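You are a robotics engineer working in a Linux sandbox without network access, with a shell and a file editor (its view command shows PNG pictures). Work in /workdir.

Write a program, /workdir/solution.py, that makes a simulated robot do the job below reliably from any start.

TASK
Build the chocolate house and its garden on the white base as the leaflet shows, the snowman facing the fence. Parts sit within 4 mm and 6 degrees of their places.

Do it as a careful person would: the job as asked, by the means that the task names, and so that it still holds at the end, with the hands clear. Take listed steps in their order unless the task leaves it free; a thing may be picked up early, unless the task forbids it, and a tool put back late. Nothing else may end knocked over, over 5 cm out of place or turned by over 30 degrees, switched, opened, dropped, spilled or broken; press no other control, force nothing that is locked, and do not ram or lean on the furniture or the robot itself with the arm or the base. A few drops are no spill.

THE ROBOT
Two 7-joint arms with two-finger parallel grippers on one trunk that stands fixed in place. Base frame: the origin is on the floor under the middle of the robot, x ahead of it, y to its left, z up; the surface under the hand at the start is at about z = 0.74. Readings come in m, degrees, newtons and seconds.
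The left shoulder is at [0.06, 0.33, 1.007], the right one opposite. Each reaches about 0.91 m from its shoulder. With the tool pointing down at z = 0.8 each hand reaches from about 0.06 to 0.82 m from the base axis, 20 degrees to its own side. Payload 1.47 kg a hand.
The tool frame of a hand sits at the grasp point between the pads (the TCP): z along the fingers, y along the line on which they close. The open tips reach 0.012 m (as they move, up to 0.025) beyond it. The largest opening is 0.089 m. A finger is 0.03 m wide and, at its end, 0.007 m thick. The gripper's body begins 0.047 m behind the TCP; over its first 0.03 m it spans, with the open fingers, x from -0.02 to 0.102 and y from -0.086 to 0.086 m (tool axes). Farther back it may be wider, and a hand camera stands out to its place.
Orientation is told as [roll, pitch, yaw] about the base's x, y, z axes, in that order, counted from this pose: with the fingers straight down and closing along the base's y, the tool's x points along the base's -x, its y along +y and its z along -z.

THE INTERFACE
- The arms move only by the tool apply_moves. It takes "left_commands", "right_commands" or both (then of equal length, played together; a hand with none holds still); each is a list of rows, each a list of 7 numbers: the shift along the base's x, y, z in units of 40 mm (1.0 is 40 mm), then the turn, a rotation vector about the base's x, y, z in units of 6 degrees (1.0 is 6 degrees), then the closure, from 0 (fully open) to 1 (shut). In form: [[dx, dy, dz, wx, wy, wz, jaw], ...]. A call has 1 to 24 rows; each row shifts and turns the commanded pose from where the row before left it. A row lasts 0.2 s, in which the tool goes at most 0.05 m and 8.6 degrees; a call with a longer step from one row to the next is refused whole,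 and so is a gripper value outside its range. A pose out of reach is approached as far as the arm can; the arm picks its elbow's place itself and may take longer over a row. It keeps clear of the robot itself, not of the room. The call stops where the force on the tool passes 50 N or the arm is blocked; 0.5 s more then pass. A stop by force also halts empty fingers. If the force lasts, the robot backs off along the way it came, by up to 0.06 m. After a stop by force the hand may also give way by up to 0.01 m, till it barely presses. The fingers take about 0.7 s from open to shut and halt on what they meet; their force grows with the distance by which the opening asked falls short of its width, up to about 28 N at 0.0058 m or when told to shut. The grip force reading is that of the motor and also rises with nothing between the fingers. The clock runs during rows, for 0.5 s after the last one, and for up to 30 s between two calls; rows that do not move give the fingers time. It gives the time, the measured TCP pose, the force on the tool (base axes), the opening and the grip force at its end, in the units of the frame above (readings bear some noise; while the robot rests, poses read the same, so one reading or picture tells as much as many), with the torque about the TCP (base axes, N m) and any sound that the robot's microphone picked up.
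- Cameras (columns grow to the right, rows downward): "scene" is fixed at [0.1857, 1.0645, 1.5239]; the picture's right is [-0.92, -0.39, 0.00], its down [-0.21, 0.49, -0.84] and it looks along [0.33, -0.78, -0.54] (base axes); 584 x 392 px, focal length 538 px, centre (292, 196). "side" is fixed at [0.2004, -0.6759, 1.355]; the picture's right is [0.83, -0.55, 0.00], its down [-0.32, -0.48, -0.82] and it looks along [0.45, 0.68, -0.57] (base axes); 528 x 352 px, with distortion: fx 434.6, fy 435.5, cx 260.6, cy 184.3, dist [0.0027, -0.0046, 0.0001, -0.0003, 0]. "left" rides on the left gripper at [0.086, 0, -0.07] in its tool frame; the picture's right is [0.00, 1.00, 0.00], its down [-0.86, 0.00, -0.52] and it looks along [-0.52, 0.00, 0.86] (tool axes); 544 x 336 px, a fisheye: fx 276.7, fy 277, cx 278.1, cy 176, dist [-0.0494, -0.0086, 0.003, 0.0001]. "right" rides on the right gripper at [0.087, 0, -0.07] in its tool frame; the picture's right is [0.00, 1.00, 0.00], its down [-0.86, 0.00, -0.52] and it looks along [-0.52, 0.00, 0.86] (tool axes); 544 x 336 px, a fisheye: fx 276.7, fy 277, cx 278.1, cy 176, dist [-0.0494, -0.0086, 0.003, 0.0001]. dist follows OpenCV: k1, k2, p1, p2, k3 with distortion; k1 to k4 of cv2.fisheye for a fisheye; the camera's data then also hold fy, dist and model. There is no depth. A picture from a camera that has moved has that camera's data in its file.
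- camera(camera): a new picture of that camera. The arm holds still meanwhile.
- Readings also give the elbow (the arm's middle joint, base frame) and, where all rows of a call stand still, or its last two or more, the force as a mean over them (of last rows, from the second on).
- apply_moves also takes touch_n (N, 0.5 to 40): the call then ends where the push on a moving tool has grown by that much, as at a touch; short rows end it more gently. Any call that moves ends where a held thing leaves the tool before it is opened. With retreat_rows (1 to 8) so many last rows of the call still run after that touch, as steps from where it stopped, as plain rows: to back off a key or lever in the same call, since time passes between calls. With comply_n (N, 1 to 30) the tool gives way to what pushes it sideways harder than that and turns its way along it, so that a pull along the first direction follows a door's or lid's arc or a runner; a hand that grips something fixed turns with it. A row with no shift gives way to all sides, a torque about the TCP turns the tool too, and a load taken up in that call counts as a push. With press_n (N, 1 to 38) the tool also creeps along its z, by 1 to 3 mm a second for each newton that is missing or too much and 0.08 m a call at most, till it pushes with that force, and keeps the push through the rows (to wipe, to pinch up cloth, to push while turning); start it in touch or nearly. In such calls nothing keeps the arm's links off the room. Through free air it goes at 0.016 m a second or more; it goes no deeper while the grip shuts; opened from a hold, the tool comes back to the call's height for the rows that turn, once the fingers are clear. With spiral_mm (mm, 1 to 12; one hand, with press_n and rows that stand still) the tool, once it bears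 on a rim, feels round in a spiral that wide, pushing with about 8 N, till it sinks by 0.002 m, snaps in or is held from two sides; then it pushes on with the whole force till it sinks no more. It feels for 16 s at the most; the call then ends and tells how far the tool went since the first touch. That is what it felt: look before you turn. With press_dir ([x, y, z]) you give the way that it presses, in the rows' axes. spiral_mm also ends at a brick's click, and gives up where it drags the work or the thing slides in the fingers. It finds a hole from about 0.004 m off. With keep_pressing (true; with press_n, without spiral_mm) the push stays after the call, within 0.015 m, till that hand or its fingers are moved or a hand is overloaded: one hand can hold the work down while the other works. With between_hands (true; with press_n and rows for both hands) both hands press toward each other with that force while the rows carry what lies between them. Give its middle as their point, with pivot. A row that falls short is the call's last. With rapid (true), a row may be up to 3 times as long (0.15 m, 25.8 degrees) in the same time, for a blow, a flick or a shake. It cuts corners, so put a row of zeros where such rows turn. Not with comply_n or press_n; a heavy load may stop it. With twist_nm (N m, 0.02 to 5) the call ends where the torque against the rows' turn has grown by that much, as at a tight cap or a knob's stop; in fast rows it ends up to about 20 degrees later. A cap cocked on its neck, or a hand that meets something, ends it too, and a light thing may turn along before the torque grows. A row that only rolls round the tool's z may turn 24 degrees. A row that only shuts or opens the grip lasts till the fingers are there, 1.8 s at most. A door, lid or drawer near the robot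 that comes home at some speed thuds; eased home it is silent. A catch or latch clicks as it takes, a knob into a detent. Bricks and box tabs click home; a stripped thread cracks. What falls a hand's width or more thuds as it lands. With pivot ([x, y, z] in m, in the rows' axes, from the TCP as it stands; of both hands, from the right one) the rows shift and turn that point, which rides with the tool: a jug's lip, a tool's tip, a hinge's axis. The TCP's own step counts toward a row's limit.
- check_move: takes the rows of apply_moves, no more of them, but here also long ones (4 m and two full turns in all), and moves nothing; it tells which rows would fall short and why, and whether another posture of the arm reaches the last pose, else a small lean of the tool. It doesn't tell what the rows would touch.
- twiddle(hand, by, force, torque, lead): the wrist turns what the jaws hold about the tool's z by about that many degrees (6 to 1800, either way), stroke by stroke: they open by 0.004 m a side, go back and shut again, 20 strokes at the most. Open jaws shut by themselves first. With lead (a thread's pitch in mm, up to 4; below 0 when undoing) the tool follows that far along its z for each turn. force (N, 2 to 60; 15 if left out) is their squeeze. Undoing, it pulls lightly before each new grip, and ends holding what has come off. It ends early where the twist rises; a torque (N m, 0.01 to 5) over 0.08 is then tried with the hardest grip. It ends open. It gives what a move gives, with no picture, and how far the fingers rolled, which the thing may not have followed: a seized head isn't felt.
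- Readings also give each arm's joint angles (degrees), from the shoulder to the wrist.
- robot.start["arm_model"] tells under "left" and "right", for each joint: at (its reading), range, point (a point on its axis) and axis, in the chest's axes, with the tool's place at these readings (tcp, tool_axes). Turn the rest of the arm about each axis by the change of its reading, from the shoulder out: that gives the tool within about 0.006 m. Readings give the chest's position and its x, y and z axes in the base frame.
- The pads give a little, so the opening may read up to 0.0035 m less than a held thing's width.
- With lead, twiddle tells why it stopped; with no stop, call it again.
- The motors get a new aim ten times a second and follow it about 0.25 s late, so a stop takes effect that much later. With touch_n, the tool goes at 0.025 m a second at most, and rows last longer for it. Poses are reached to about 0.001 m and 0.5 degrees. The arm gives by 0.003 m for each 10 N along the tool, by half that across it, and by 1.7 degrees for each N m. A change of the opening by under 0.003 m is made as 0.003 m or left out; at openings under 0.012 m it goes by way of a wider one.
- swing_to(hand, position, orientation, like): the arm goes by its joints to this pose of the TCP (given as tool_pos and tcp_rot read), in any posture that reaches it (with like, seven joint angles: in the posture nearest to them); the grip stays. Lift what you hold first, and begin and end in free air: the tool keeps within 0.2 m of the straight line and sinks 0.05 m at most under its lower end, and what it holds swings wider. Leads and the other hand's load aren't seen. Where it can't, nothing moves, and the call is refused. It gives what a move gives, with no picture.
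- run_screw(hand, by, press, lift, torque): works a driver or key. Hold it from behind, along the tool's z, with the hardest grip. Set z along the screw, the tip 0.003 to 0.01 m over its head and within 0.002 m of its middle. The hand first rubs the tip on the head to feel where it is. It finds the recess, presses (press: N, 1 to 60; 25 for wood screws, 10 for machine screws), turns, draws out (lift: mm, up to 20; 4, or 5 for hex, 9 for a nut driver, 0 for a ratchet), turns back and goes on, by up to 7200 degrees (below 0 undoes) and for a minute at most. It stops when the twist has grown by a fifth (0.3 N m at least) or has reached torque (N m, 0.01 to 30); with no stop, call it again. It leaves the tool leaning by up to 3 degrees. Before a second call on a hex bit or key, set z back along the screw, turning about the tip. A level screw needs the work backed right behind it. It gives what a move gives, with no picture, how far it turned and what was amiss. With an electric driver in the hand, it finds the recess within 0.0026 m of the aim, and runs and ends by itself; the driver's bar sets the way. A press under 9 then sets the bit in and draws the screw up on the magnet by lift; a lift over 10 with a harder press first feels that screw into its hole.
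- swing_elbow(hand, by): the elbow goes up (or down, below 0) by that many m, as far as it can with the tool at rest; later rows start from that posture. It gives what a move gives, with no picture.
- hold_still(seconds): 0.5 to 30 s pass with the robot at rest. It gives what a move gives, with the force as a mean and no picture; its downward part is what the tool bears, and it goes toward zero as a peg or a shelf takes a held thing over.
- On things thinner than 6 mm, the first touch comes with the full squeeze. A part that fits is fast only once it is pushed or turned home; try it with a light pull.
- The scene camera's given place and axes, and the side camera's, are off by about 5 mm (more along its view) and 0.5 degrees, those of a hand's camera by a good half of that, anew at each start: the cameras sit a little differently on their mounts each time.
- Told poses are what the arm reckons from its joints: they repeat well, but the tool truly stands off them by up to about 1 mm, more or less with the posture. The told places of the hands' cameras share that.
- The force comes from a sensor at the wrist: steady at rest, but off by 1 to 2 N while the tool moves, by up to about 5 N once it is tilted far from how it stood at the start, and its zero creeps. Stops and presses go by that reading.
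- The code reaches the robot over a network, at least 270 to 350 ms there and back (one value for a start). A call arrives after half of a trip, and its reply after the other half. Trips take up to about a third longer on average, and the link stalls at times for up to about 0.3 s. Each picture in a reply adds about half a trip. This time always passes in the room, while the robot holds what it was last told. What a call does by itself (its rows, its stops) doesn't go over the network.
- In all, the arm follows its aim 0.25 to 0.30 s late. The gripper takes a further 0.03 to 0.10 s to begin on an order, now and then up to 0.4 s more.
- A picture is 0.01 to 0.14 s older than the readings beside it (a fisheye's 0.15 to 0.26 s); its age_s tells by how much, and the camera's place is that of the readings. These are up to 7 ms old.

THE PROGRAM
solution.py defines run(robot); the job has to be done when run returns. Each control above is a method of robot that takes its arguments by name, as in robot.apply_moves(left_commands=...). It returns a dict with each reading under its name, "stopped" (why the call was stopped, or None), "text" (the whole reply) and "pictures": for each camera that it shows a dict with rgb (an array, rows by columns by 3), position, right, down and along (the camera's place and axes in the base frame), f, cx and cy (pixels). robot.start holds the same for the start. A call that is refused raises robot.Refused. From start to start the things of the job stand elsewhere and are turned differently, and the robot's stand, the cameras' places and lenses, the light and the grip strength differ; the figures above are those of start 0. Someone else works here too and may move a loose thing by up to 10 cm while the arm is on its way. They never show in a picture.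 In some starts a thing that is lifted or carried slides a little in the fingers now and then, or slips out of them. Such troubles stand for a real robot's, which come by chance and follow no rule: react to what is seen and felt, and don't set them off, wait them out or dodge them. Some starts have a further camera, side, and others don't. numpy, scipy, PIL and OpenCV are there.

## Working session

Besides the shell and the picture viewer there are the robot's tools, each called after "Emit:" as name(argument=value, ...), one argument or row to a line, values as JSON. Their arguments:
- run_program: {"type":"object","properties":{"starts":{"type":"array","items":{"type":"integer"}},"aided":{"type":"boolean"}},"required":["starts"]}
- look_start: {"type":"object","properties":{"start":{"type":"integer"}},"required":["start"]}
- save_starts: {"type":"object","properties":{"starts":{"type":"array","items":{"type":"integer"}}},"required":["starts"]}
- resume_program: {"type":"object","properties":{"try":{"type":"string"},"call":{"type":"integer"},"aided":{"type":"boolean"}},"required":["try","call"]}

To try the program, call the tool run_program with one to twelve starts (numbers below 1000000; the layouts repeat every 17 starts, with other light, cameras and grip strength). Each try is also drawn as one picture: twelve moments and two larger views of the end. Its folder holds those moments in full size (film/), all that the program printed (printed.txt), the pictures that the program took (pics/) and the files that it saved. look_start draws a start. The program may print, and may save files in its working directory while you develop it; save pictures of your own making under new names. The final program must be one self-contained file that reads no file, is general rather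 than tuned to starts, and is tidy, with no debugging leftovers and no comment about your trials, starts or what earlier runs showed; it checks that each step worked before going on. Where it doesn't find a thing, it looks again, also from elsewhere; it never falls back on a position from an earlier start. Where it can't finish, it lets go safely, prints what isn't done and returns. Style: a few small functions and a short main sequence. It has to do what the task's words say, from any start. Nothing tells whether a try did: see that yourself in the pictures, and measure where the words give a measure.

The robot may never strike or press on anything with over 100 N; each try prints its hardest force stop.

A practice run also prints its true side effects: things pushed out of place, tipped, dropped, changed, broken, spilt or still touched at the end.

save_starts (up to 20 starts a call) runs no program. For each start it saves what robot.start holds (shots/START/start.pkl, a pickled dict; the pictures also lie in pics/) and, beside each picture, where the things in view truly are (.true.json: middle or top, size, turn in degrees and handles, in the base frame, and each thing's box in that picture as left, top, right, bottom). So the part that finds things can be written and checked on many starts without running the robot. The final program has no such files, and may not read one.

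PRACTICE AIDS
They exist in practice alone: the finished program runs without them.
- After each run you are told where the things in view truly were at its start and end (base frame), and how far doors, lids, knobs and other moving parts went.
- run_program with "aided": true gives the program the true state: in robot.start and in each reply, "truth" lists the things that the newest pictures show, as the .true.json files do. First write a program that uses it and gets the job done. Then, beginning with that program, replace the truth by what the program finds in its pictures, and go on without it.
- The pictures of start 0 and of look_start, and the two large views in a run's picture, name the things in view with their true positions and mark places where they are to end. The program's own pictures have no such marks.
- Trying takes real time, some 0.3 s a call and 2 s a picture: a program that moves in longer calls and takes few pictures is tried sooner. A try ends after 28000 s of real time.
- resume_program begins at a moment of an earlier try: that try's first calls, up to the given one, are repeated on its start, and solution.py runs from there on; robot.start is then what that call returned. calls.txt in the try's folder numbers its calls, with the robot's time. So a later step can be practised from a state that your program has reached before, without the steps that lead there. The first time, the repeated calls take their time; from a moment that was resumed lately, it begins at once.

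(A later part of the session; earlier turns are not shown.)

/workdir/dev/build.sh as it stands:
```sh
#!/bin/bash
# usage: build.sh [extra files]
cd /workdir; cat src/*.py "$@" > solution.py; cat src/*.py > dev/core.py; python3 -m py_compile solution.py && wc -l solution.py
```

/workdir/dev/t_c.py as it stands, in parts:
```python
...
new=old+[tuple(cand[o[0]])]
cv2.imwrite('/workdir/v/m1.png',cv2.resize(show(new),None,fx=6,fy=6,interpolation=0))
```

```bash
cd /workdir; grep -v "fit#" runs/035_start19/log.txt | cut -c1-200
```

```text
908 look round [ 658.   -140.05  752.38]
940 find snowman's head views [0, 1, 2]
940 found snowman's head [ 658.25 -119.67  752.38   90.     -0.04   -0.04] FALLEN 5.6s truth None
940 BUILD snowman's head after call 16
940 plan snowman's head right cost 5.34 hold 180 rest table  8.7s
978 approach True truth None
985   grips True 23.9 mm 1.2 N
989   truth-held None w 23.9 sq 0.2
989 plan snowman's head right cost 4.55 hold 180 rest table held 6.6s
1005   truth-held None w 23.9 sq 1.0
1011   truth-held None w 23.9 sq 0.8
1013 aimed [-0.37 -0.33 31.67 -0.29 -0.09  0.38]
1019   truth-held None w 23.7 sq 0.6
1019 lowered True [ 0.39 -0.51 -0.31 -0.19 -0.07  0.37] [ 1.6 -2.   0.4]
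1019 set [ 0.39 -0.51 -0.31 -0.19 -0.07  0.37]
1023 placed [  0.32   1.     0.     0.     0.   105.  ] truth None
1023 plan snowman's head right cost 0.01 hold 55 final  0.4s
1043 approach True truth None
1049   grips True 15.2 mm 1.3 N
1054   truth-held None w 15.2 sq 1.6
1054 plan snowman's head right cost 0.02 hold 55 final held 0.4s
1064   truth-held None w 15.2 sq 1.4
1068   truth-held None w 15.2 sq 1.5
1071 aimed [ 0.47 -0.05 31.96 -0.05 -0.03  0.01]
1076   truth-held None w 15.2 sq 1.6
1076 lowered True [ 0.45 -0.4  -0.15 -0.08 -0.03  0.02] [ 1.  -0.9  1.9]
1076 set [ 0.45 -0.4  -0.15 -0.08 -0.03  0.02]
1080 placed [ 0.36  0.03 -0.    0.    0.   -1.  ] truth None
1080 DONE snowman's head
1080 INSPECT
1080 look round [559.84 106.1  748.07]
```

View /workdir/runs/035_start19/film.png

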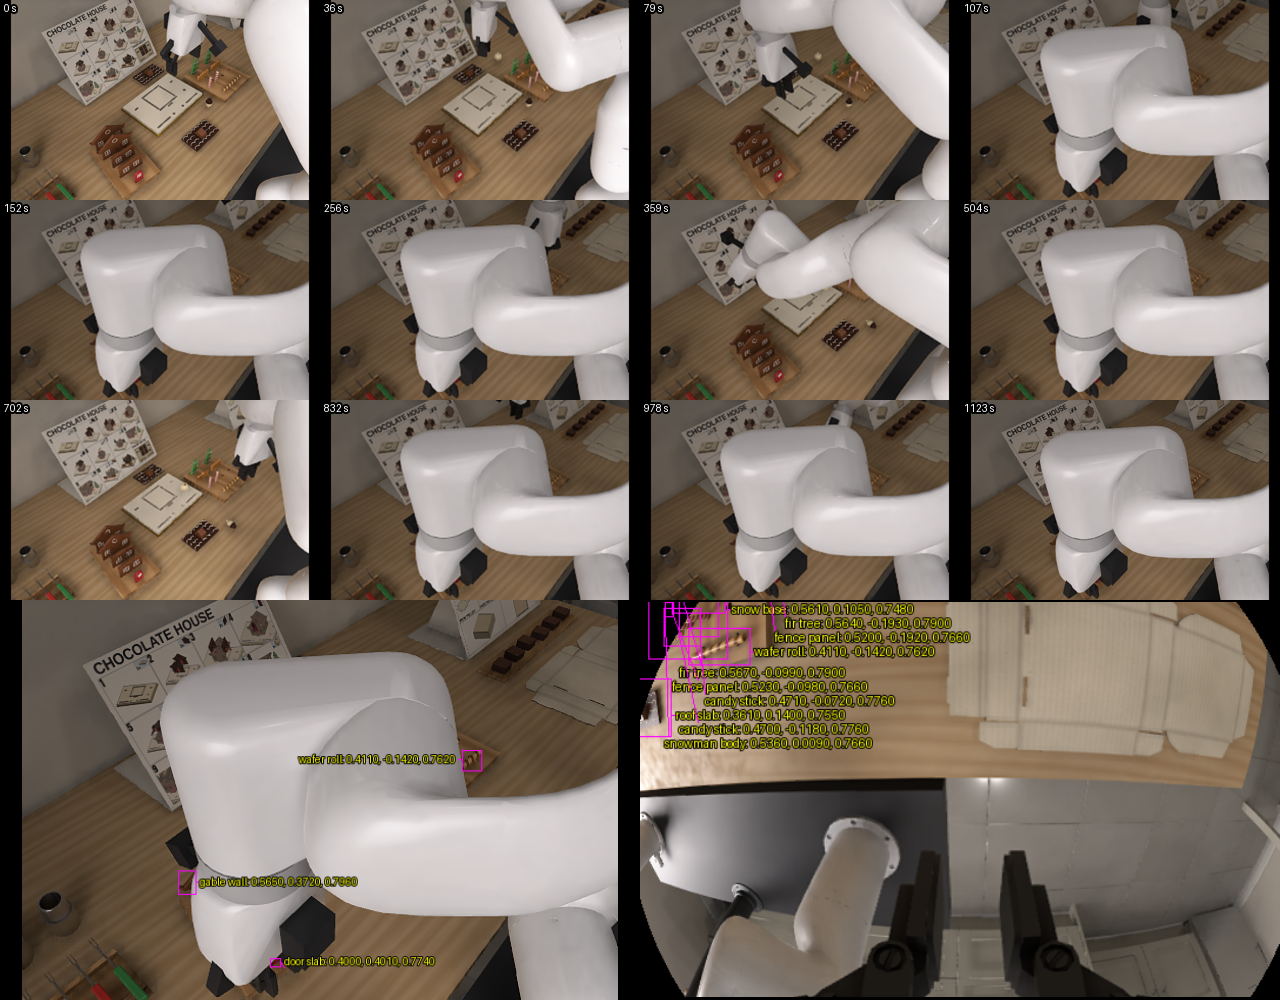

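```bash
cd /workdir; dev/build.sh; awk 'length>120' solution.py | wc -l; python3 -m pyflakes solution.py 2>&1 | head; grep -n -i "debug\|dbg\|run [0-9]\|start [0-9]\|open(\|pickle" solution.py; cp -r src dev/src_036; md5sum solution.py
```

```text
1843 solution.py
0
python3.13: No module named pyflakes
0b1719dd274cfb8e92f1b1c213eb7b71  solution.py
```

Emit:
run_program(
  starts=[61,62,63,64,65,66,67,68,69,70,71,72],
)

```text
start 61: the program ran to its end; ended at 2767 s after 1031 calls; force stops 0; side effects: none; picture: runs/036_start61/film.png
truly, at the start (base frame, m): snow base middle [0.416, 0.094, 0.748], turned -155.0 degrees; gable wall middle [0.539, 0.326, 0.796], turned -96.0 degrees; gable wall middle [0.497, 0.33, 0.796], turned -96.0 degrees; side wall middle [0.456, 0.334, 0.776], turned -96.0 degrees; side wall middle [0.414, 0.338, 0.776], turned -96.0 degrees; door slab middle [0.372, 0.343, 0.774], turned -96.0 degrees; fir tree middle [0.649, -0.118, 0.79], turned -90.0 degrees; fir tree middle [0.649, -0.212, 0.79], turned -90.0 degrees; fence panel middle [0.605, -0.118, 0.766], turned -90.0 degrees; fence panel middle [0.605, -0.212, 0.766], turned -90.0 degrees; roof slab middle [0.669, 0.03, 0.755], turned -180.0 degrees; candy stick middle [0.553, -0.093, 0.776], turned -90.0 degrees; roof slab middle [0.66, 0.294, 0.755], turned 36.0 degrees; candy stick middle [0.553, -0.139, 0.776], turned -90.0 degrees; wafer roll middle [0.495, -0.165, 0.762], turned 0.0 degrees; snowman body middle [0.372, -0.219, 0.759], turned -86.0 degrees
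truly, at the end (base frame, m): snow base middle [0.341, 0.051, 0.748], turned -156.0 degrees; gable wall middle [0.37, -0.012, 0.796], turned -156.0 degrees; gable wall middle [0.331, 0.073, 0.796], turned -156.0 degrees; side wall middle [0.308, 0.011, 0.776], turned 114.0 degrees; side wall middle [0.393, 0.049, 0.776], turned 114.0 degrees; door slab middle [0.328, 0.082, 0.774], turned -156.0 degrees; fir tree middle [0.268, -0.032, 0.79], turned 25.0 degrees; fir tree middle [0.452, 0.051, 0.79], turned 24.0 degrees; fence panel middle [0.605, -0.118, 0.766], turned -90.0 degrees; fence panel middle [0.605, -0.212, 0.766], turned -90.0 degrees; roof slab middle [0.383, 0.045, 0.835], turned 24.0 degrees; candy stick middle [0.553, -0.093, 0.776], turned -90.0 degrees; roof slab middle [0.317, 0.016, 0.835], turned -156.0 degrees; candy stick middle [0.553, -0.139, 0.776], turned -90.0 degrees; wafer roll middle [0.35, 0.03, 0.854], turned 24.0 degrees; snowman body middle [0.407, -0.091, 0.758], turned 5.0 degrees
Stopped: the snowman's body would not go into its place.
Not in place: snowman's body, snowman's head, candy stick, candy stick, fence, fence

start 62: the program ran to its end; ended at 1217 s after 568 calls; force stops 0; side effects: none; picture: runs/036_start62/film.png
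truly, at the start (base frame, m): snow base middle [0.608, 0.012, 0.748], turned -85.0 degrees; gable wall middle [0.646, 0.248, 0.796], turned -98.0 degrees; gable wall middle [0.605, 0.254, 0.796], turned -98.0 degrees; side wall middle [0.563, 0.259, 0.776], turned -98.0 degrees; side wall middle [0.521, 0.265, 0.776], turned -98.0 degrees; door slab middle [0.48, 0.271, 0.774], turned -98.0 degrees; fir tree middle [0.648, -0.22, 0.79], turned -76.0 degrees; fir tree middle [0.67, -0.311, 0.79], turned -76.0 degrees; fence panel middle [0.605, -0.231, 0.766], turned -76.0 degrees; fence panel middle [0.628, -0.322, 0.766], turned -76.0 degrees; roof slab middle [0.77, -0.075, 0.755], turned -180.0 degrees; candy stick middle [0.548, -0.219, 0.776], turned -76.0 degrees; roof slab middle [0.769, 0.087, 0.755], turned -179.0 degrees; candy stick middle [0.56, -0.264, 0.776], turned -76.0 degrees; wafer roll middle [0.509, -0.303, 0.762], turned 14.0 degrees; snowman body middle [0.744, -0.332, 0.759], turned 173.0 degrees
truly, at the end (base frame, m): snow base middle [0.608, 0.012, 0.748], turned -85.0 degrees; gable wall middle [0.583, 0.01, 0.796], turned -85.0 degrees; gable wall middle [0.676, 0.019, 0.796], turned 95.0 degrees; side wall middle [0.634, -0.031, 0.776], turned -175.0 degrees; side wall middle [0.626, 0.061, 0.776], turned 5.0 degrees; door slab middle [0.574, 0.009, 0.774], turned 95.0 degrees; fir tree middle [0.643, 0.117, 0.79], turned 95.0 degrees; fir tree middle [0.662, -0.084, 0.79], turned -84.0 degrees; fence panel middle [0.542, -0.074, 0.766], turned -84.0 degrees; fence panel middle [0.527, 0.085, 0.766], turned 96.0 degrees; roof slab middle [0.633, -0.021, 0.835], turned -85.0 degrees; candy stick middle [0.532, 0.031, 0.776],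 turned -54.0 degrees; roof slab middle [0.625, 0.05, 0.835], turned 95.0 degrees; candy stick middle [0.536, -0.02, 0.776], turned -39.0 degrees; wafer roll middle [0.629, 0.015, 0.854], turned 95.0 degrees; snowman body middle [0.592, -0.086, 0.766], turned -138.0 degrees

start 63: the program ran to its end; ended at 1555 s after 712 calls; force stops 0; side effects: none; picture: runs/036_start63/film.png
truly, at the start (base frame, m): snow base middle [0.441, 0.039, 0.748], turned -13.0 degrees; gable wall middle [0.714, 0.252, 0.796], turned -109.0 degrees; gable wall middle [0.674, 0.265, 0.796], turned -109.0 degrees; side wall middle [0.635, 0.278, 0.776], turned -109.0 degrees; side wall middle [0.595, 0.292, 0.776], turned -109.0 degrees; door slab middle [0.555, 0.305, 0.774], turned -109.0 degrees; fir tree middle [0.524, -0.176, 0.79], turned -82.0 degrees; fir tree middle [0.538, -0.269, 0.79], turned -82.0 degrees; fence panel middle [0.481, -0.182, 0.766], turned -82.0 degrees; fence panel middle [0.494, -0.275, 0.766], turned -82.0 degrees; roof slab middle [0.684, -0.155, 0.755], turned 168.0 degrees; candy stick middle [0.426, -0.165, 0.776], turned -82.0 degrees; roof slab middle [0.661, 0.088, 0.755], turned -179.0 degrees; candy stick middle [0.432, -0.21, 0.776], turned -82.0 degrees; wafer roll middle [0.378, -0.244, 0.762], turned 8.0 degrees; snowman body middle [0.599, -0.345, 0.759], turned 74.0 degrees
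truly, at the end (base frame, m): snow base middle [0.441, 0.039, 0.748], turned -13.0 degrees; gable wall middle [0.436, 0.015, 0.796], turned 167.0 degrees; gable wall middle [0.457, 0.106, 0.796], turned 167.0 degrees; side wall middle [0.492, 0.05, 0.776], turned 77.0 degrees; side wall middle [0.401, 0.071, 0.776], turned 77.0 degrees; door slab middle [0.434, 0.005, 0.774], turned 167.0 degrees; fir tree middle [0.353, 0.105, 0.79], turned 167.0 degrees; fir tree middle [0.549, 0.061, 0.79], turned -13.0 degrees; fence panel middle [0.503, -0.05, 0.766], turned -13.0 degrees; fence panel middle [0.347, -0.015, 0.766], turned 168.0 degrees; roof slab middle [0.411, 0.069, 0.835], turned 167.0 degrees; candy stick middle [0.4, -0.028, 0.776], turned -118.0 degrees; roof slab middle [0.482, 0.053, 0.835], turned -13.0 degrees; candy stick middle [0.45, -0.039, 0.776], turned 122.0 degrees; wafer roll middle [0.446, 0.06, 0.854], turned -12.0 degrees; snowman body middle [0.531, -0.007, 0.766], turned 34.0 degrees

start 64: the program ran to its end; ended at 1678 s after 754 calls; force stops 0; side effects: none; picture: runs/036_start64/film.png
truly, at the start (base frame, m): snow base middle [0.592, 0.094, 0.748], turned -90.0 degrees; gable wall middle [0.633, 0.355, 0.796], turned -79.0 degrees; gable wall middle [0.592, 0.347, 0.796], turned -79.0 degrees; side wall middle [0.551, 0.339, 0.776], turned -79.0 degrees; side wall middle [0.51, 0.331, 0.776], turned -79.0 degrees; door slab middle [0.469, 0.323, 0.774], turned -79.0 degrees; fir tree middle [0.706, -0.125, 0.79], turned -88.0 degrees; fir tree middle [0.709, -0.219, 0.79], turned -88.0 degrees; fence panel middle [0.662, -0.127, 0.766], turned -88.0 degrees; fence panel middle [0.665, -0.221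, 0.766], turned -88.0 degrees; roof slab middle [0.768, 0.013, 0.755], turned -174.0 degrees; candy stick middle [0.609, -0.103, 0.776], turned -88.0 degrees; roof slab middle [0.766, 0.271, 0.755], turned 169.0 degrees; candy stick middle [0.611, -0.149, 0.776], turned -88.0 degrees; wafer roll middle [0.553, -0.177, 0.762], turned 2.0 degrees; snowman body middle [0.432, -0.001, 0.759], turned 173.0 degrees
truly, at the end (base frame, m): snow base middle [0.592, 0.095, 0.748], turned -90.0 degrees; gable wall middle [0.568, 0.094, 0.796], turned -90.0 degrees; gable wall middle [0.66, 0.094, 0.796], turned 90.0 degrees; side wall middle [0.614, 0.141, 0.776], turned 0.0 degrees; side wall middle [0.614, 0.048, 0.776], turned 0.0 degrees; door slab middle [0.558, 0.094, 0.774], turned 90.0 degrees; fir tree middle [0.637, 0.195, 0.79], turned 90.0 degrees; fir tree middle [0.638, -0.007, 0.79], turned -90.0 degrees; fence panel middle [0.519, 0.015, 0.766], turned -90.0 degrees; fence panel middle [0.518, 0.175, 0.766], turned 90.0 degrees; roof slab middle [0.613, 0.058, 0.835], turned -90.0 degrees; candy stick middle [0.518, 0.069, 0.776], turned -15.0 degrees; roof slab middle [0.614, 0.13, 0.835], turned 90.0 degrees; candy stick middle [0.519, 0.12, 0.776], turned -45.0 degrees; wafer roll middle [0.614, 0.094, 0.854], turned 90.0 degrees; snowman body middle [0.567, -0.003, 0.766], turned -105.0 degrees

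start 65: the program ran to its end; ended at 1320 s after 616 calls; force stops 0; side effects: none; picture: runs/036_start65/film.png
truly, at the start (base frame, m): snow base middle [0.579, 0.043, 0.748], turned -90.0 degrees; gable wall middle [0.63, 0.278, 0.796], turned -94.0 degrees; gable wall middle [0.588, 0.281, 0.796], turned -94.0 degrees; side wall middle [0.546, 0.285, 0.776], turned -94.0 degrees; side wall middle [0.505, 0.288, 0.776], turned -94.0 degrees; door slab middle [0.463, 0.291, 0.774], turned -94.0 degrees; fir tree middle [0.657, -0.203, 0.79], turned -94.0 degrees; fir tree middle [0.651, -0.297, 0.79], turned -94.0 degrees; fence panel middle [0.613, -0.2, 0.766], turned -94.0 degrees; fence panel middle [0.607, -0.294, 0.766], turned -94.0 degrees; roof slab middle [0.754, -0.095, 0.755], turned -166.0 degrees; candy stick middle [0.562, -0.172, 0.776], turned -94.0 degrees; roof slab middle [0.764, 0.192, 0.755], turned 1.0 degrees; candy stick middle [0.559, -0.218, 0.776], turned -94.0 degrees; wafer roll middle [0.5, -0.24, 0.762], turned -4.0 degrees; snowman body middle [0.407, 0.078, 0.759], turned 36.0 degrees
truly, at the end (base frame, m): snow base middle [0.555, 0.062, 0.748], turned -90.0 degrees; gable wall middle [0.624, 0.062, 0.796], turned 90.0 degrees; gable wall middle [0.531, 0.062, 0.796], turned 90.0 degrees; side wall middle [0.578, 0.108, 0.776], turned -180.0 degrees; side wall middle [0.577, 0.015, 0.776], turned -180.0 degrees; door slab middle [0.521, 0.062, 0.774], turned 90.0 degrees; fir tree middle [0.6, 0.163, 0.79], turned -90.0 degrees; fir tree middle [0.601, -0.039, 0.79], turned -90.0 degrees; fence panel middle [0.482, -0.018, 0.766], turned -90.0 degrees; fence panel middle [0.481, 0.142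, 0.766], turned 90.0 degrees; roof slab middle [0.576, 0.026, 0.835], turned -90.0 degrees; candy stick middle [0.482, 0.036, 0.776], turned -15.0 degrees; roof slab middle [0.577, 0.098, 0.835], turned 90.0 degrees; candy stick middle [0.482, 0.088, 0.776], turned -45.0 degrees; wafer roll middle [0.578, 0.062, 0.854], turned 90.0 degrees; snowman body middle [0.53, -0.035, 0.766], turned -105.0 degrees

start 66: the program ran to its end; ended at 1288 s after 596 calls; force stops 0; side effects: none; picture: runs/036_start66/film.png
truly, at the start (base frame, m): snow base middle [0.421, 0.147, 0.748], turned -169.0 degrees; gable wall middle [0.611, 0.377, 0.796], turned -96.0 degrees; gable wall middle [0.569, 0.381, 0.796], turned -96.0 degrees; side wall middle [0.528, 0.385, 0.776], turned -96.0 degrees; side wall middle [0.486, 0.39, 0.776], turned -96.0 degrees; door slab middle [0.444, 0.394, 0.774], turned -96.0 degrees; fir tree middle [0.699, -0.107, 0.79], turned -74.0 degrees; fir tree middle [0.724, -0.197, 0.79], turned -74.0 degrees; fence panel middle [0.656, -0.119, 0.766], turned -74.0 degrees; fence panel middle [0.682, -0.209, 0.766], turned -74.0 degrees; roof slab middle [0.7, 0.04, 0.755], turned -172.0 degrees; candy stick middle [0.6, -0.109, 0.776], turned -74.0 degrees; roof slab middle [0.652, 0.204, 0.755], turned -146.0 degrees; candy stick middle [0.612, -0.153, 0.776], turned -74.0 degrees; wafer roll middle [0.563, -0.194, 0.762], turned 16.0 degrees; snowman body middle [0.347, -0.188, 0.759], turned -71.0 degrees
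truly, at the end (base frame, m): snow base middle [0.421, 0.146, 0.748], turned -170.0 degrees; gable wall middle [0.433, 0.079, 0.796], turned 10.0 degrees; gable wall middle [0.417, 0.17, 0.796], turned -170.0 degrees; side wall middle [0.379, 0.116, 0.776], turned 100.0 degrees; side wall middle [0.47, 0.132, 0.776], turned 100.0 degrees; door slab middle [0.415, 0.18, 0.774], turned 10.0 degrees; fir tree middle [0.329, 0.083, 0.79], turned 10.0 degrees; fir tree middle [0.528, 0.119, 0.79], turned -170.0 degrees; fence panel middle [0.329, 0.204, 0.766], turned -170.0 degrees; fence panel middle [0.487, 0.232, 0.766], turned 10.0 degrees; roof slab middle [0.46, 0.131, 0.835], turned 10.0 degrees; candy stick middle [0.433, 0.223, 0.776], turned -110.0 degrees; roof slab middle [0.389, 0.119, 0.835], turned -170.0 degrees; candy stick middle [0.382, 0.214, 0.776], turned -94.0 degrees; wafer roll middle [0.42, 0.15, 0.854], turned 10.0 degrees; snowman body middle [0.32, 0.154, 0.766], turned -155.0 degrees

start 67: the program ran to its end; ended at 1425 s after 652 calls; force stops 0; side effects: none; picture: runs/036_start67/film.png
truly, at the start (base frame, m): snow base middle [0.446, 0.053, 0.748], turned -177.0 degrees; gable wall middle [0.592, 0.3, 0.796], turned -98.0 degrees; gable wall middle [0.55, 0.305, 0.796], turned -98.0 degrees; side wall middle [0.508, 0.311, 0.776], turned -98.0 degrees; side wall middle [0.467, 0.317, 0.776], turned -98.0 degrees; door slab middle [0.425, 0.323, 0.774], turned -98.0 degrees; fir tree middle [0.678, -0.207, 0.79], turned -94.0 degrees; fir tree middle [0.672, -0.3, 0.79], turned -94.0 degrees; fence panel middle [0.634, -0.204, 0.766], turned -94.0 degrees; fence panel middle [0.628, -0.298,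 0.766], turned -94.0 degrees; roof slab middle [0.673, -0.015, 0.755], turned -156.0 degrees; candy stick middle [0.584, -0.175, 0.776], turned -94.0 degrees; roof slab middle [0.689, 0.196, 0.755], turned -166.0 degrees; candy stick middle [0.581, -0.221, 0.776], turned -94.0 degrees; wafer roll middle [0.521, -0.244, 0.762], turned -4.0 degrees; snowman body middle [0.34, -0.112, 0.759], turned 43.0 degrees
truly, at the end (base frame, m): snow base middle [0.369, 0.051, 0.748], turned -177.0 degrees; gable wall middle [0.367, 0.075, 0.796], turned 3.0 degrees; gable wall middle [0.372, -0.017, 0.796], turned 3.0 degrees; side wall middle [0.323, 0.027, 0.776], turned 93.0 degrees; side wall middle [0.416, 0.032, 0.776], turned 93.0 degrees; door slab middle [0.367, 0.086, 0.774], turned 3.0 degrees; fir tree middle [0.27, 0.001, 0.79], turned 3.0 degrees; fir tree middle [0.471, 0.012, 0.79], turned 3.0 degrees; fence panel middle [0.285, 0.12, 0.766], turned -177.0 degrees; fence panel middle [0.444, 0.129, 0.766], turned 3.0 degrees; roof slab middle [0.334, 0.028, 0.835], turned -177.0 degrees; candy stick middle [0.339, 0.124, 0.776], turned -132.0 degrees; roof slab middle [0.406, 0.031, 0.835], turned 3.0 degrees; candy stick middle [0.391, 0.127, 0.776], turned -132.0 degrees; wafer roll middle [0.37, 0.029, 0.854], turned 5.0 degrees; snowman body middle [0.27, 0.07, 0.766], turned 29.0 degrees

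start 68: the program ran to its end; ended at 1220 s after 564 calls; force stops 0; side effects: none; picture: runs/036_start68/film.png
truly, at the start (base frame, m): snow base middle [0.586, 0.114, 0.748], turned -95.0 degrees; gable wall middle [0.588, 0.344, 0.796], turned -91.0 degrees; gable wall middle [0.546, 0.345, 0.796], turned -91.0 degrees; side wall middle [0.504, 0.345, 0.776], turned -91.0 degrees; side wall middle [0.462, 0.346, 0.776], turned -91.0 degrees; door slab middle [0.42, 0.346, 0.774], turned -91.0 degrees; fir tree middle [0.686, -0.099, 0.79], turned -90.0 degrees; fir tree middle [0.687, -0.193, 0.79], turned -90.0 degrees; fence panel middle [0.642, -0.1, 0.766], turned -90.0 degrees; fence panel middle [0.643, -0.194, 0.766], turned -90.0 degrees; roof slab middle [0.767, -0.052, 0.755], turned 180.0 degrees; candy stick middle [0.59, -0.075, 0.776], turned -90.0 degrees; roof slab middle [0.763, 0.105, 0.755], turned -161.0 degrees; candy stick middle [0.59, -0.121, 0.776], turned -90.0 degrees; wafer roll middle [0.532, -0.147, 0.762], turned 0.0 degrees; snowman body middle [0.758, -0.299, 0.759], turned 118.0 degrees
truly, at the end (base frame, m): snow base middle [0.586, 0.114, 0.748], turned -95.0 degrees; gable wall middle [0.654, 0.108, 0.796], turned -95.0 degrees; gable wall middle [0.562, 0.116, 0.796], turned -95.0 degrees; side wall middle [0.612, 0.158, 0.776], turned -5.0 degrees; side wall middle [0.603, 0.065, 0.776], turned -5.0 degrees; door slab middle [0.551, 0.117, 0.774], turned 85.0 degrees; fir tree middle [0.64, 0.21, 0.79], turned -95.0 degrees; fir tree middle [0.621, 0.009, 0.79], turned -95.0 degrees; fence panel middle [0.52, 0.2, 0.766], turned -95.0 degrees; fence panel middle [0.505, 0.041,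 0.766], turned -95.0 degrees; roof slab middle [0.604, 0.076, 0.835], turned -95.0 degrees; candy stick middle [0.514, 0.147, 0.776], turned -50.0 degrees; roof slab middle [0.611, 0.148, 0.835], turned 85.0 degrees; candy stick middle [0.51, 0.095, 0.776], turned -20.0 degrees; wafer roll middle [0.609, 0.112, 0.854], turned 86.0 degrees; snowman body middle [0.552, 0.02, 0.766], turned -145.0 degrees

start 69: the program ran to its end; ended at 1496 s after 686 calls; force stops 0; side effects: none; picture: runs/036_start69/film.png
truly, at the start (base frame, m): snow base middle [0.431, 0.086, 0.748], turned -7.0 degrees; gable wall middle [0.632, 0.312, 0.796], turned -116.0 degrees; gable wall middle [0.594, 0.331, 0.796], turned -116.0 degrees; side wall middle [0.557, 0.349, 0.776], turned -116.0 degrees; side wall middle [0.519, 0.368, 0.776], turned -116.0 degrees; door slab middle [0.481, 0.386, 0.774], turned -116.0 degrees; fir tree middle [0.645, -0.156, 0.79], turned -91.0 degrees; fir tree middle [0.643, -0.25, 0.79], turned -91.0 degrees; fence panel middle [0.601, -0.155, 0.766], turned -91.0 degrees; fence panel middle [0.599, -0.249, 0.766], turned -91.0 degrees; roof slab middle [0.717, -0.01, 0.755], turned 179.0 degrees; candy stick middle [0.549, -0.13, 0.776], turned -91.0 degrees; roof slab middle [0.655, 0.135, 0.755], turned 165.0 degrees; candy stick middle [0.548, -0.176, 0.776], turned -91.0 degrees; wafer roll middle [0.49, -0.201, 0.762], turned -1.0 degrees; snowman body middle [0.401, -0.113, 0.759], turned 115.0 degrees
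truly, at the end (base frame, m): snow base middle [0.431, 0.086, 0.748], turned -7.0 degrees; gable wall middle [0.428, 0.062, 0.796], turned -7.0 degrees; gable wall middle [0.44, 0.154, 0.796], turned 173.0 degrees; side wall middle [0.388, 0.113, 0.776], turned 83.0 degrees; side wall middle [0.48, 0.102, 0.776], turned 83.0 degrees; door slab middle [0.427, 0.052, 0.774], turned 173.0 degrees; fir tree middle [0.336, 0.143, 0.79], turned 173.0 degrees; fir tree middle [0.537, 0.119, 0.79], turned -7.0 degrees; fence panel middle [0.501, 0.003, 0.766], turned -7.0 degrees; fence panel middle [0.342, 0.022, 0.766], turned 173.0 degrees; roof slab middle [0.469, 0.104, 0.835], turned -7.0 degrees; candy stick middle [0.397, 0.015, 0.776], turned 37.0 degrees; roof slab middle [0.398, 0.112, 0.835], turned 173.0 degrees; candy stick middle [0.448, 0.01, 0.776], turned 68.0 degrees; wafer roll middle [0.434, 0.108, 0.854], turned -7.0 degrees; snowman body middle [0.524, 0.05, 0.766], turned 152.0 degrees

start 70: the program ran to its end; ended at 1417 s after 644 calls; force stops 0; side effects: none; picture: runs/036_start70/film.png
truly, at the start (base frame, m): snow base middle [0.561, 0.106, 0.748], turned -90.0 degrees; gable wall middle [0.565, 0.372, 0.796], turned -100.0 degrees; gable wall middle [0.524, 0.379, 0.796], turned -100.0 degrees; side wall middle [0.482, 0.387, 0.776], turned -100.0 degrees; side wall middle [0.441, 0.394, 0.776], turned -100.0 degrees; door slab middle [0.4, 0.401, 0.774], turned -100.0 degrees; fir tree middle [0.567, -0.099, 0.79], turned -91.0 degrees; fir tree middle [0.564, -0.193, 0.79], turned -91.0 degrees; fence panel middle [0.523, -0.098, 0.766], turned -91.0 degrees; fence panel middle [0.52, -0.192, 0.766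], turned -91.0 degrees; roof slab middle [0.716, 0.026, 0.755], turned 179.0 degrees; candy stick middle [0.471, -0.072, 0.776], turned -91.0 degrees; roof slab middle [0.361, 0.14, 0.755], turned -3.0 degrees; candy stick middle [0.47, -0.118, 0.776], turned -91.0 degrees; wafer roll middle [0.411, -0.142, 0.762], turned -1.0 degrees; snowman body middle [0.686, -0.138, 0.759], turned -59.0 degrees
truly, at the end (base frame, m): snow base middle [0.561, 0.106, 0.748], turned -90.0 degrees; gable wall middle [0.537, 0.106, 0.796], turned -90.0 degrees; gable wall middle [0.629, 0.106, 0.796], turned 90.0 degrees; side wall middle [0.583, 0.152, 0.776], turned 180.0 degrees; side wall middle [0.583, 0.059, 0.776], turned 179.0 degrees; door slab middle [0.527, 0.106, 0.774], turned 89.0 degrees; fir tree middle [0.607, 0.206, 0.79], turned -91.0 degrees; fir tree middle [0.606, 0.005, 0.79], turned -90.0 degrees; fence panel middle [0.487, 0.026, 0.766], turned -90.0 degrees; fence panel middle [0.487, 0.186, 0.766], turned 90.0 degrees; roof slab middle [0.583, 0.07, 0.835], turned -90.0 degrees; candy stick middle [0.487, 0.132, 0.776], turned 164.0 degrees; roof slab middle [0.584, 0.142, 0.835], turned 90.0 degrees; candy stick middle [0.487, 0.08, 0.776], turned -90.0 degrees; wafer roll middle [0.584, 0.106, 0.854], turned -90.0 degrees; snowman body middle [0.536, 0.009, 0.766], turned 152.0 degrees

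start 71: the program ran to its end; ended at 1513 s after 694 calls; force stops 0; side effects: none; picture: runs/036_start71/film.png
truly, at the start (base frame, m): snow base middle [0.443, 0.152, 0.748], turned -7.0 degrees; gable wall middle [0.752, 0.353, 0.796], turned -90.0 degrees; gable wall middle [0.71, 0.353, 0.796], turned -90.0 degrees; side wall middle [0.668, 0.353, 0.776], turned -90.0 degrees; side wall middle [0.626, 0.354, 0.776], turned -90.0 degrees; door slab middle [0.584, 0.354, 0.774], turned -90.0 degrees; fir tree middle [0.645, -0.113, 0.79], turned -107.0 degrees; fir tree middle [0.617, -0.203, 0.79], turned -107.0 degrees; fence panel middle [0.603, -0.1, 0.766], turned -107.0 degrees; fence panel middle [0.575, -0.19, 0.766], turned -107.0 degrees; roof slab middle [0.744, 0.041, 0.755], turned 178.0 degrees; candy stick middle [0.561, -0.061, 0.776], turned -107.0 degrees; roof slab middle [0.71, 0.197, 0.755], turned -167.0 degrees; candy stick middle [0.547, -0.105, 0.776], turned -107.0 degrees; wafer roll middle [0.483, -0.112, 0.762], turned -17.0 degrees; snowman body middle [0.492, -0.29, 0.759], turned -4.0 degrees
truly, at the end (base frame, m): snow base middle [0.444, 0.151, 0.748], turned -7.0 degrees; gable wall middle [0.441, 0.127, 0.796], turned -7.0 degrees; gable wall middle [0.453, 0.219, 0.796], turned -7.0 degrees; side wall middle [0.401, 0.179, 0.776], turned -97.0 degrees; side wall middle [0.493, 0.167, 0.776], turned 83.0 degrees; fir tree middle [0.55, 0.183, 0.79], turned 173.0 degrees; fir tree middle [0.349, 0.208, 0.79], turned 173.0 degrees; fence panel middle [0.514, 0.068, 0.766], turned -7.0 degrees; fence panel middle [0.356, 0.088, 0.766], turned 173.0 degrees; roof slab middle [0.483, 0.168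, 0.835], turned -7.0 degrees; candy stick middle [0.41, 0.081, 0.776], turned 38.0 degrees; roof slab middle [0.411, 0.177, 0.835], turned 173.0 degrees; candy stick middle [0.461, 0.075, 0.776], turned 68.0 degrees; wafer roll middle [0.447, 0.171, 0.854], turned 171.0 degrees; snowman body middle [0.538, 0.115, 0.766], turned -7.0 degrees; snowman head middle [0.538, 0.115, 0.797], turned -6.0 degrees

start 72: the program ran to its end; ended at 1654 s after 746 calls; force stops 0; side effects: none; picture: runs/036_start72/film.png
truly, at the start (base frame, m): snow base middle [0.541, 0.009, 0.748], turned 154.0 degrees; gable wall middle [0.763, 0.268, 0.796], turned -83.0 degrees; gable wall middle [0.721, 0.263, 0.796], turned -83.0 degrees; side wall middle [0.68, 0.258, 0.776], turned -83.0 degrees; side wall middle [0.638, 0.253, 0.776], turned -83.0 degrees; door slab middle [0.596, 0.249, 0.774], turned -83.0 degrees; fir tree middle [0.615, -0.211, 0.79], turned -89.0 degrees; fir tree middle [0.616, -0.305, 0.79], turned -89.0 degrees; fence panel middle [0.571, -0.212, 0.766], turned -89.0 degrees; fence panel middle [0.572, -0.306, 0.766], turned -89.0 degrees; roof slab middle [0.767, -0.054, 0.755], turned -174.0 degrees; candy stick middle [0.519, -0.188, 0.776], turned -89.0 degrees; roof slab middle [0.759, 0.094, 0.755], turned -176.0 degrees; candy stick middle [0.519, -0.234, 0.776], turned -89.0 degrees; wafer roll middle [0.461, -0.261, 0.762], turned 1.0 degrees; snowman body middle [0.662, -0.442, 0.759], turned 44.0 degrees
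truly, at the end (base frame, m): snow base middle [0.541, 0.009, 0.748], turned 154.0 degrees; gable wall middle [0.552, 0.031, 0.796], turned 154.0 degrees; gable wall middle [0.511, -0.052, 0.796], turned 154.0 degrees; side wall middle [0.49, 0.01, 0.776], turned -116.0 degrees; side wall middle [0.573, -0.031, 0.776], turned -116.0 degrees; door slab middle [0.556, 0.04, 0.774], turned -27.0 degrees; fir tree middle [0.611, -0.075, 0.79], turned -27.0 degrees; fir tree middle [0.43, 0.014, 0.79], turned 153.0 degrees; fence panel middle [0.646, 0.04, 0.766], turned 154.0 degrees; fence panel middle [0.501, 0.111, 0.766], turned -27.0 degrees; roof slab middle [0.499, 0.006, 0.835], turned 154.0 degrees; candy stick middle [0.597, 0.064, 0.776], turned 154.0 degrees; roof slab middle [0.564, -0.026, 0.835], turned -26.0 degrees; candy stick middle [0.55, 0.087, 0.776], turned -56.0 degrees; wafer roll middle [0.532, -0.009, 0.854], turned -17.0 degrees; snowman body middle [0.465, 0.074, 0.766], turned -115.0 degrees
```

```bash
cd /workdir; for s in 61 66 72; do echo == $s; ls runs/036_start$s; ls runs/036_start$s/pics | wc -l; ls runs/036_start$s/pics | tail -5; done; head -5 runs/036_start66/calls.txt; cat dev/t_end.py; cat dev/seq.py
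```

```text
== 61
calls.txt
film
film.png
pics
printed.txt
solution.py
368
975_right.png
990_right.json
990_right.png
995_right.json
995_right.png
== 66
calls.txt
film
film.png
pics
printed.txt
solution.py
308
642_left.png
647_left.json
647_left.png
652_left.json
652_left.png
== 72
calls.txt
film
film.png
pics
printed.txt
solution.py
362
796_left.png
801_left.json
801_left.png
806_left.json
806_left.png
1 0.2 s camera
2 0.8 s camera
3 6.3 s swing_to
4 9.5 s swing_to
5 11.4 s apply_moves
# usage: t_end.py RUN start:x:y:yaw ...   crops of the snowman in late pictures, with its measured offset and nose angle
from tools import *
run=sys.argv[1]; ims=[]
for a in sys.argv[2:]:
    s,x,y,yaw=a.split(':'); B=shift(float(x),float(y),756)@turn('z',float(yaw)); V=[]; H=Thing('head',HEAD,HEADS.seats[0]); body=Thing('body',BODY,BODIES.seats[0])
    for j in sorted(glob.glob(f'/workdir/runs/{run}_start{s}/pics/*.json'),key=lambda p:int(p.split('/')[-1].split('_')[0]))[-3:]:
        p=json.load(open(j)); p['rgb']=cv2.imread(j[:-4]+'png')[:,:,::-1]; cam=told_camera(p); hand=cam@inv(MOUNT0)
        v=View(p,cam,Thing('hand',hand_shape(21),hand)); b=Thing('base',BASE,B); fit(b,[v],[],(8,8,4,0,0,2)); fit(b,[v],[],(2,2,2,1,1,1))
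        v.camera=inv(b.pose)@cam; v.hand.pose=inv(b.pose)@hand; V.append(v)
    sh=fit(H,V,[body],(3,3,3,0,0,0)); off=H.pose[:3,3]-HEADS.seats[0][:3,3]; best=None
    for v in V:
        h=H.at(H.pose)
        if len(v.outline(h,[])[0])<30: continue
        fit(h,[v],[body],(1,1,1,0,0,0))
        if face_head(h,[v],[body]):
            n=np.isfinite(v.colours(carry(h.pose,np.array([[[0,y,18.3] for y in range(13,21)]])),[Thing('s',Shape(HEAD.solids[:-1]),h.pose)])[0,:,0]).sum()
            if best is None or n>best[0]: best=n,v,h,untwist(inv(HEADS.seats[0])@h.pose)[5]
    print(s,'head off',off.round(1),'share %.2f'%sh,'nose',None if best is None else '%.0f'%best[3])
    v,h=(V[0],H) if best is None else best[1:3]
    uv=v.pixels(h.pose[:3,3]+np.array([[0,-10,18.3],[0,-21,18.3],[0,-30,18.3]]))
    k=4; im=cv2.resize(np.uint8(v.rgb[:,:,::-1]),None,fx=k,fy=k,interpolation=cv2.INTER_CUBIC); u=np.int32((uv+.5)*k)
    cv2.line(im,tuple(map(int,u[1])),tuple(map(int,u[2])),(255,255,0),1)
    im=np.ascontiguousarray(cv2.getRectSubPix(im,(240,240),tuple(map(float,u[0])))[::-1,::-1]); cv2.putText(im,s,(3,16),0,.55,(0,255,255),2); ims.append(im)
mont(ims,6)
from tools import *
import sys
R=Rec(sys.argv[1]); t0,t1=map(float,sys.argv[2:4]); name=sys.argv[4]; ims=[]
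best={}
for i,f in enumerate(R.F):
    if f.get('views') and f['after'] and name in f['after'][0][0] and t0<=R.V[max(f['views'])]['t']<=t1:
        k=max(f['views'])
        if k not in best or f['share']>=R.F[best[k]]['share']-.02: best[k]=i
for v,i in best.items():
    im=R.draw(i,1,(272,220),k=0); cv2.putText(im,'t%d up%.2f'%(R.V[v]['t'],R.F[i]['after'][0][2][2,2]),(3,210),0,.5,(0,255,255),1); ims.append(im)
print(len(ims)); mont(ims[:25],5)
```

View /workdir/runs/036_start66/film.png

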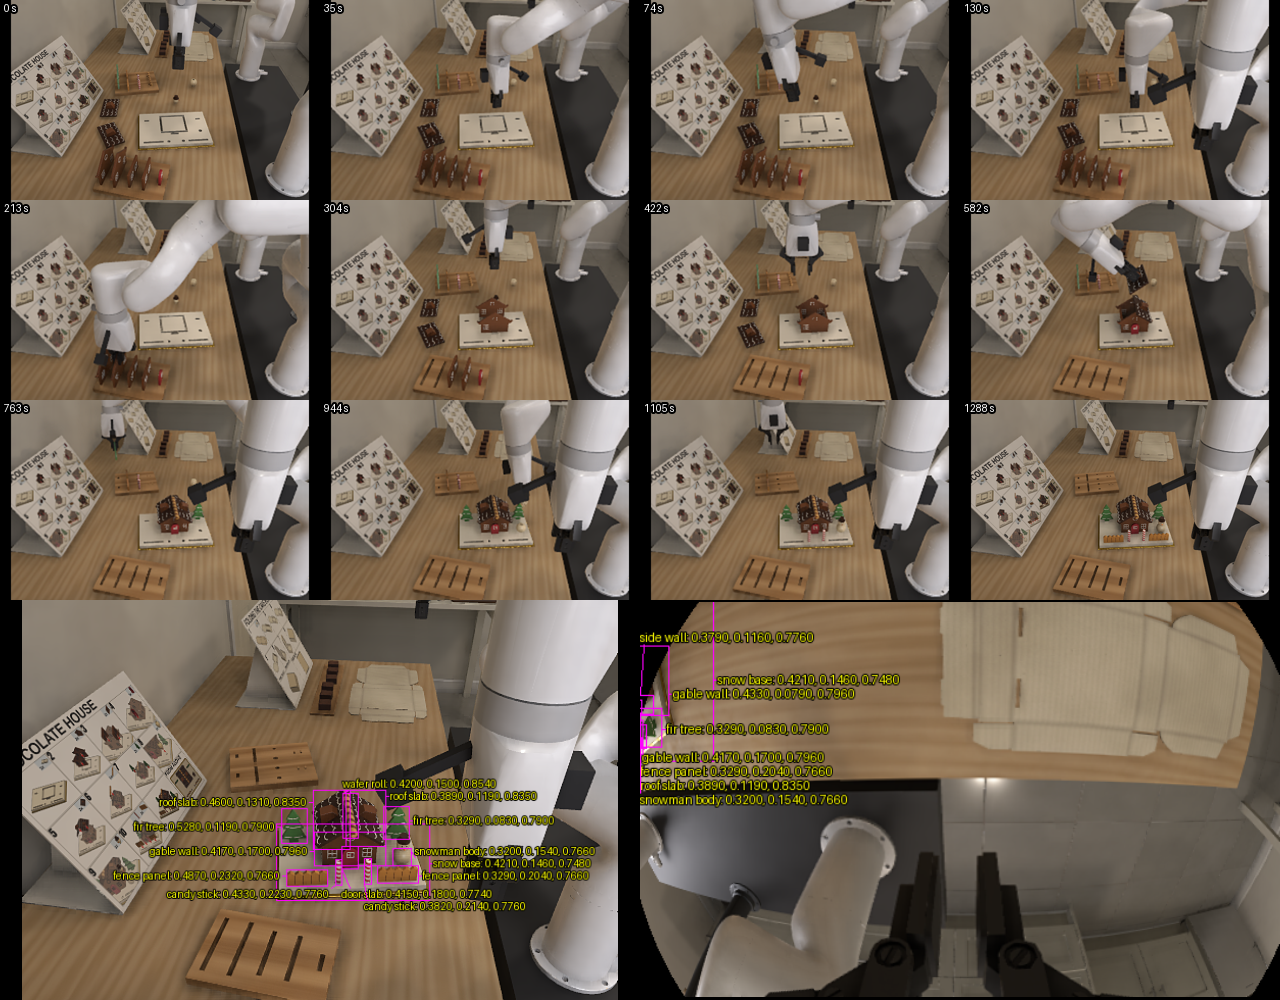

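```bash
cd /workdir; cat dev/tools.py; cat runs/036_start66/pics/642_left.json; cat dev/py; grep camera runs/036_start66/calls.txt | awk '$2>650 && $2<850' | tr '\n' ';'; ls runs/036_start66/pics | grep png | sort -n | tr '\n' ' '
```

```text
import sys; sys.path.insert(0,'/workdir/dev')
from core import *
import pickle, glob, json, time
np.set_printoptions(precision=2, suppress=True, linewidth=170)
def load(run,n): return pickle.load(open(glob.glob(f'/workdir/runs/{run}*/{n}.pkl')[0],'rb'))
MOUNT0=shift(86.4,0,-70.1)@turn('y',-31.1)@turn('z',90)
CORR0={'left':twist([0.67,1.7,1.47,-.05,.04,-.01]),'right':twist([2.8,4.4,-5.1,-.16,-.28,-.22])}
def toolof(r,side):
    T=shift(*1000*np.array(r[side+'_tool_pos'])); T[:3,:3]=Rotation.from_euler('xyz',r[side+'_tcp_rot'],degrees=True).as_matrix(); return T@DOWN
def oldview(run,n):
    d=load(run,n); cam=told_camera(d['pic']); tool=cam@inv(MOUNT0)
    if run=='003': side='left' if n[0] in 'bk' else 'right'; d['reply'][side+'_gripper_width']=.089
    else: side=min(('left','right'),key=lambda s:norm(toolof(d['reply'],s)[:3,3]-tool[:3,3]))
    v=View(d['pic'],cam@CORR0[side],Thing('hand',hand_shape(round(d['reply'][side+'_gripper_width']*1000)),tool)); v.d=d; v.side=side
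    return v
def draw(v,things,others=(),scale=3,crop=None,pad=12,label=''):
    im=cv2.resize(np.clip(v.rgb[:,:,::-1],0,255).astype(np.uint8),None,fx=scale,fy=scale,interpolation=cv2.INTER_CUBIC); al=[]
    for t in things:
        p,n=v.outline(t,list(others)); uv=(v.pixels(p)+.5)*scale-.5; al.append(uv)
        for u in uv: cv2.circle(im,(int(round(u[0])),int(round(u[1]))),1,(255,255,0),-1)
    if crop:
        al=np.concatenate(al)
        c=(al.min(0)+al.max(0))/2 if len(al) else np.array([272,168])*scale
        im=cv2.getRectSubPix(im,crop,(float(round(c[0])),float(round(c[1]))))
    im=np.ascontiguousarray(im[::-1,::-1]); cv2.putText(im,label,(3,16),0,.55,(0,255,255),2)
    return im
def mont(ims,cols,out='m1'):
    ims=list(ims)
    while len(ims)%cols: ims.append(ims[0]*0)
    cv2.imwrite(f'/workdir/v/{out}.png',np.vstack([np.hstack(ims[i:i+cols]) for i in range(0,len(ims),cols)]))
import core
class Rec:
    def __init__(s,run):
        s.dir=sorted(glob.glob(f'/workdir/runs/{run}*'),key=len)[0]; d=pickle.load(open(s.dir+'/rec.pkl','rb')); s.V,s.F=d['views'],d['fits']; s.d=d
    def view(s,i):
        r=s.V[i]; v=View(dict(r['pic'],rgb=cv2.imdecode(r['png'],1)),r['camera'],Thing('hand',hand_shape(round(r['width'])),r['tool'])); v.r=r; return v
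    def things(s,l): return [Thing(n,getattr(core,k),p) for n,k,p in l if k and p is not None]
    def fit(s,i,when='after'):
        f=s.F[i]; return s.things(f[when]),[s.view(k) for k in f['views']],s.things(f['others']),f['spans'],f['frame']
    def draw(s,i,scale=2,crop=None,when='after',k=-1):
        t,v,o,_,_=s.fit(i,when); return draw(v[k],t,o+t,scale,crop,label=f'#{i} {s.F[i]["share"]:.2f}')
import resource
def rss(): return resource.getrusage(resource.RUSAGE_SELF).ru_maxrss//1024
class _R0:
    def __init__(s,k=0): s.start=pickle.load(open(f'/workdir/shots/{k}/start.pkl','rb'))
def scene_of(st,k=0):
    sc=Scene(_R0(k)); G=vars(core); sc.table=st['table']; sc.things=[]
    for a,(m,t,o) in zip(sc.arms,st['mounts']): a.mount,a.told_mount,a.opening=m,t,o
    for n,k,sh,loc,c,up,seat in st['things']:
        t=Part(G[k],loc) if k else Thing(n,G[sh],loc); t.upright=up; sc.things.append(t)
        if seat is not None: t.seat=t.kind.seats[seat]
    for t,row in zip(sc.things,st['things']): t.carrier=None if row[4] is None else sc.things[row[4]]
    for t,o in zip(sc.things,st.get('origins',[])):
        if o: t.origin=(None if o[0] is None else sc.things[o[0]],)+o[1:]
    sc.base=sc.things[0]; return sc
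{"position": [0.4247, 0.06, 0.9651], "right": [-0.9986, -0.0525, 0.0025], "down": [-0.0437, 0.8549, 0.5169], "along": [-0.0293, 0.5161, -0.856], "f": 276.7, "cx": 278.1, "cy": 176.0, "fy": 277.0, "dist": [-0.0494, -0.0086, 0.003, 0.0001], "model": "fisheye", "age_s": 0.191}#!/bin/bash
PYTHONPATH=$PYTHONPATH:/workdir/dev exec python3 "$@"
303 653.4 s camera;305 657.7 s camera;311 670.5 s camera;316 681.6 s camera;321 692.9 s camera;325 700.1 s camera;328 704.5 s camera;332 711.2 s camera;334 717.3 s camera;340 730.0 s camera;345 741.0 s camera;350 752.0 s camera;354 759.2 s camera;357 763.4 s camera;361 771.9 s camera;363 777.9 s camera;365 780.5 s camera;369 790.5 s camera;371 793.1 s camera;375 802.8 s camera;377 805.3 s camera;381 814.5 s camera;387 833.5 s camera;392 844.7 s camera;000_left.png 000_right.png 000_scene.png 000_side.png 001_left.png 002_right.png 020_left.png 026_left.png 033_left.png 039_left.png 044_left.png 046_left.png 049_left.png 051_left.png 054_left.png 060_right.png 067_right.png 073_right.png 080_right.png 086_right.png 089_right.png 092_right.png 094_right.png 097_right.png 099_right.png 105_left.png 111_left.png 116_left.png 119_left.png 123_left.png 126_left.png 133_left.png 138_left.png 144_left.png 149_left.png 152_left.png 156_left.png 159_left.png 164_left.png 170_left.png 176_left.png 180_left.png 183_left.png 188_left.png 190_left.png 197_left.png 202_left.png 208_left.png 212_left.png 215_left.png 220_left.png 222_left.png 228_left.png 234_left.png 239_left.png 244_left.png 247_left.png 251_left.png 253_left.png 260_left.png 265_left.png 271_left.png 275_left.png 278_left.png 283_left.png 285_left.png 291_left.png 297_left.png 302_left.png 306_left.png 309_left.png 314_left.png 316_left.png 318_left.png 325_left.png 332_right.png 337_right.png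 341_right.png 344_right.png 349_right.png 351_right.png 357_right.png 362_right.png 368_right.png 372_right.png 375_right.png 379_right.png 381_right.png 388_right.png 393_right.png 398_right.png 402_right.png 405_right.png 410_right.png 412_right.png 414_right.png 418_right.png 420_right.png 424_right.png 427_right.png 431_right.png 437_right.png 442_right.png 448_right.png 452_right.png 455_right.png 459_right.png 461_right.png 465_right.png 469_right.png 474_right.png 479_right.png 483_right.png 486_right.png 491_right.png 493_right.png 496_right.png 499_right.png 505_left.png 510_left.png 515_left.png 518_left.png 522_left.png 524_left.png 529_left.png 535_right.png 541_right.png 545_right.png 548_right.png 552_right.png 554_right.png 560_right.png 565_right.png 571_right.png 575_right.png 578_right.png 582_right.png 584_right.png 589_right.png 594_right.png 600_right.png 604_right.png 607_right.png 611_right.png 613_right.png 617_right.png 619_right.png 623_right.png 625_right.png 630_right.png 636_right.png 642_left.png 647_left.png 652_left.png 
```

```bash
cd /workdir; cat > dev/pm.py <<'E'
# usage: pm.py RUN_DIR cols scale ids...
import sys,glob,cv2,numpy as np
d=sys.argv[1]; cols=int(sys.argv[2]); k=float(sys.argv[3]); ims=[]
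fs=sorted(glob.glob(f'/workdir/runs/{d}/pics/*.png'),key=lambda p:int(p.split('/')[-1].split('_')[0]))
ids=sys.argv[4:]
def want(n):
    for a in ids:
        if '-' in a:
            lo,hi=map(int,a.split('-'))
            if lo<=n<=hi: return True
        elif int(a)==n: return True
for f in fs:
    n=int(f.split('/')[-1].split('_')[0])
    if want(n):
        im=np.ascontiguousarray(cv2.resize(cv2.imread(f),None,fx=k,fy=k,interpolation=cv2.INTER_AREA if k<1 else cv2.INTER_CUBIC)[::-1,::-1]); cv2.putText(im,f.split('/')[-1][:-4],(3,16),0,.5,(0,255,255),2); ims.append(im)
while len(ims)%cols: ims.append(ims[0]*0)
cv2.imwrite('/workdir/v/m1.png',np.vstack([np.hstack(ims[i:i+cols]) for i in range(0,len(ims),cols)])); print(len(ims))
E
python3 dev/pm.py 036_start66 3 1 357-381 642 647
```

```text
9
```

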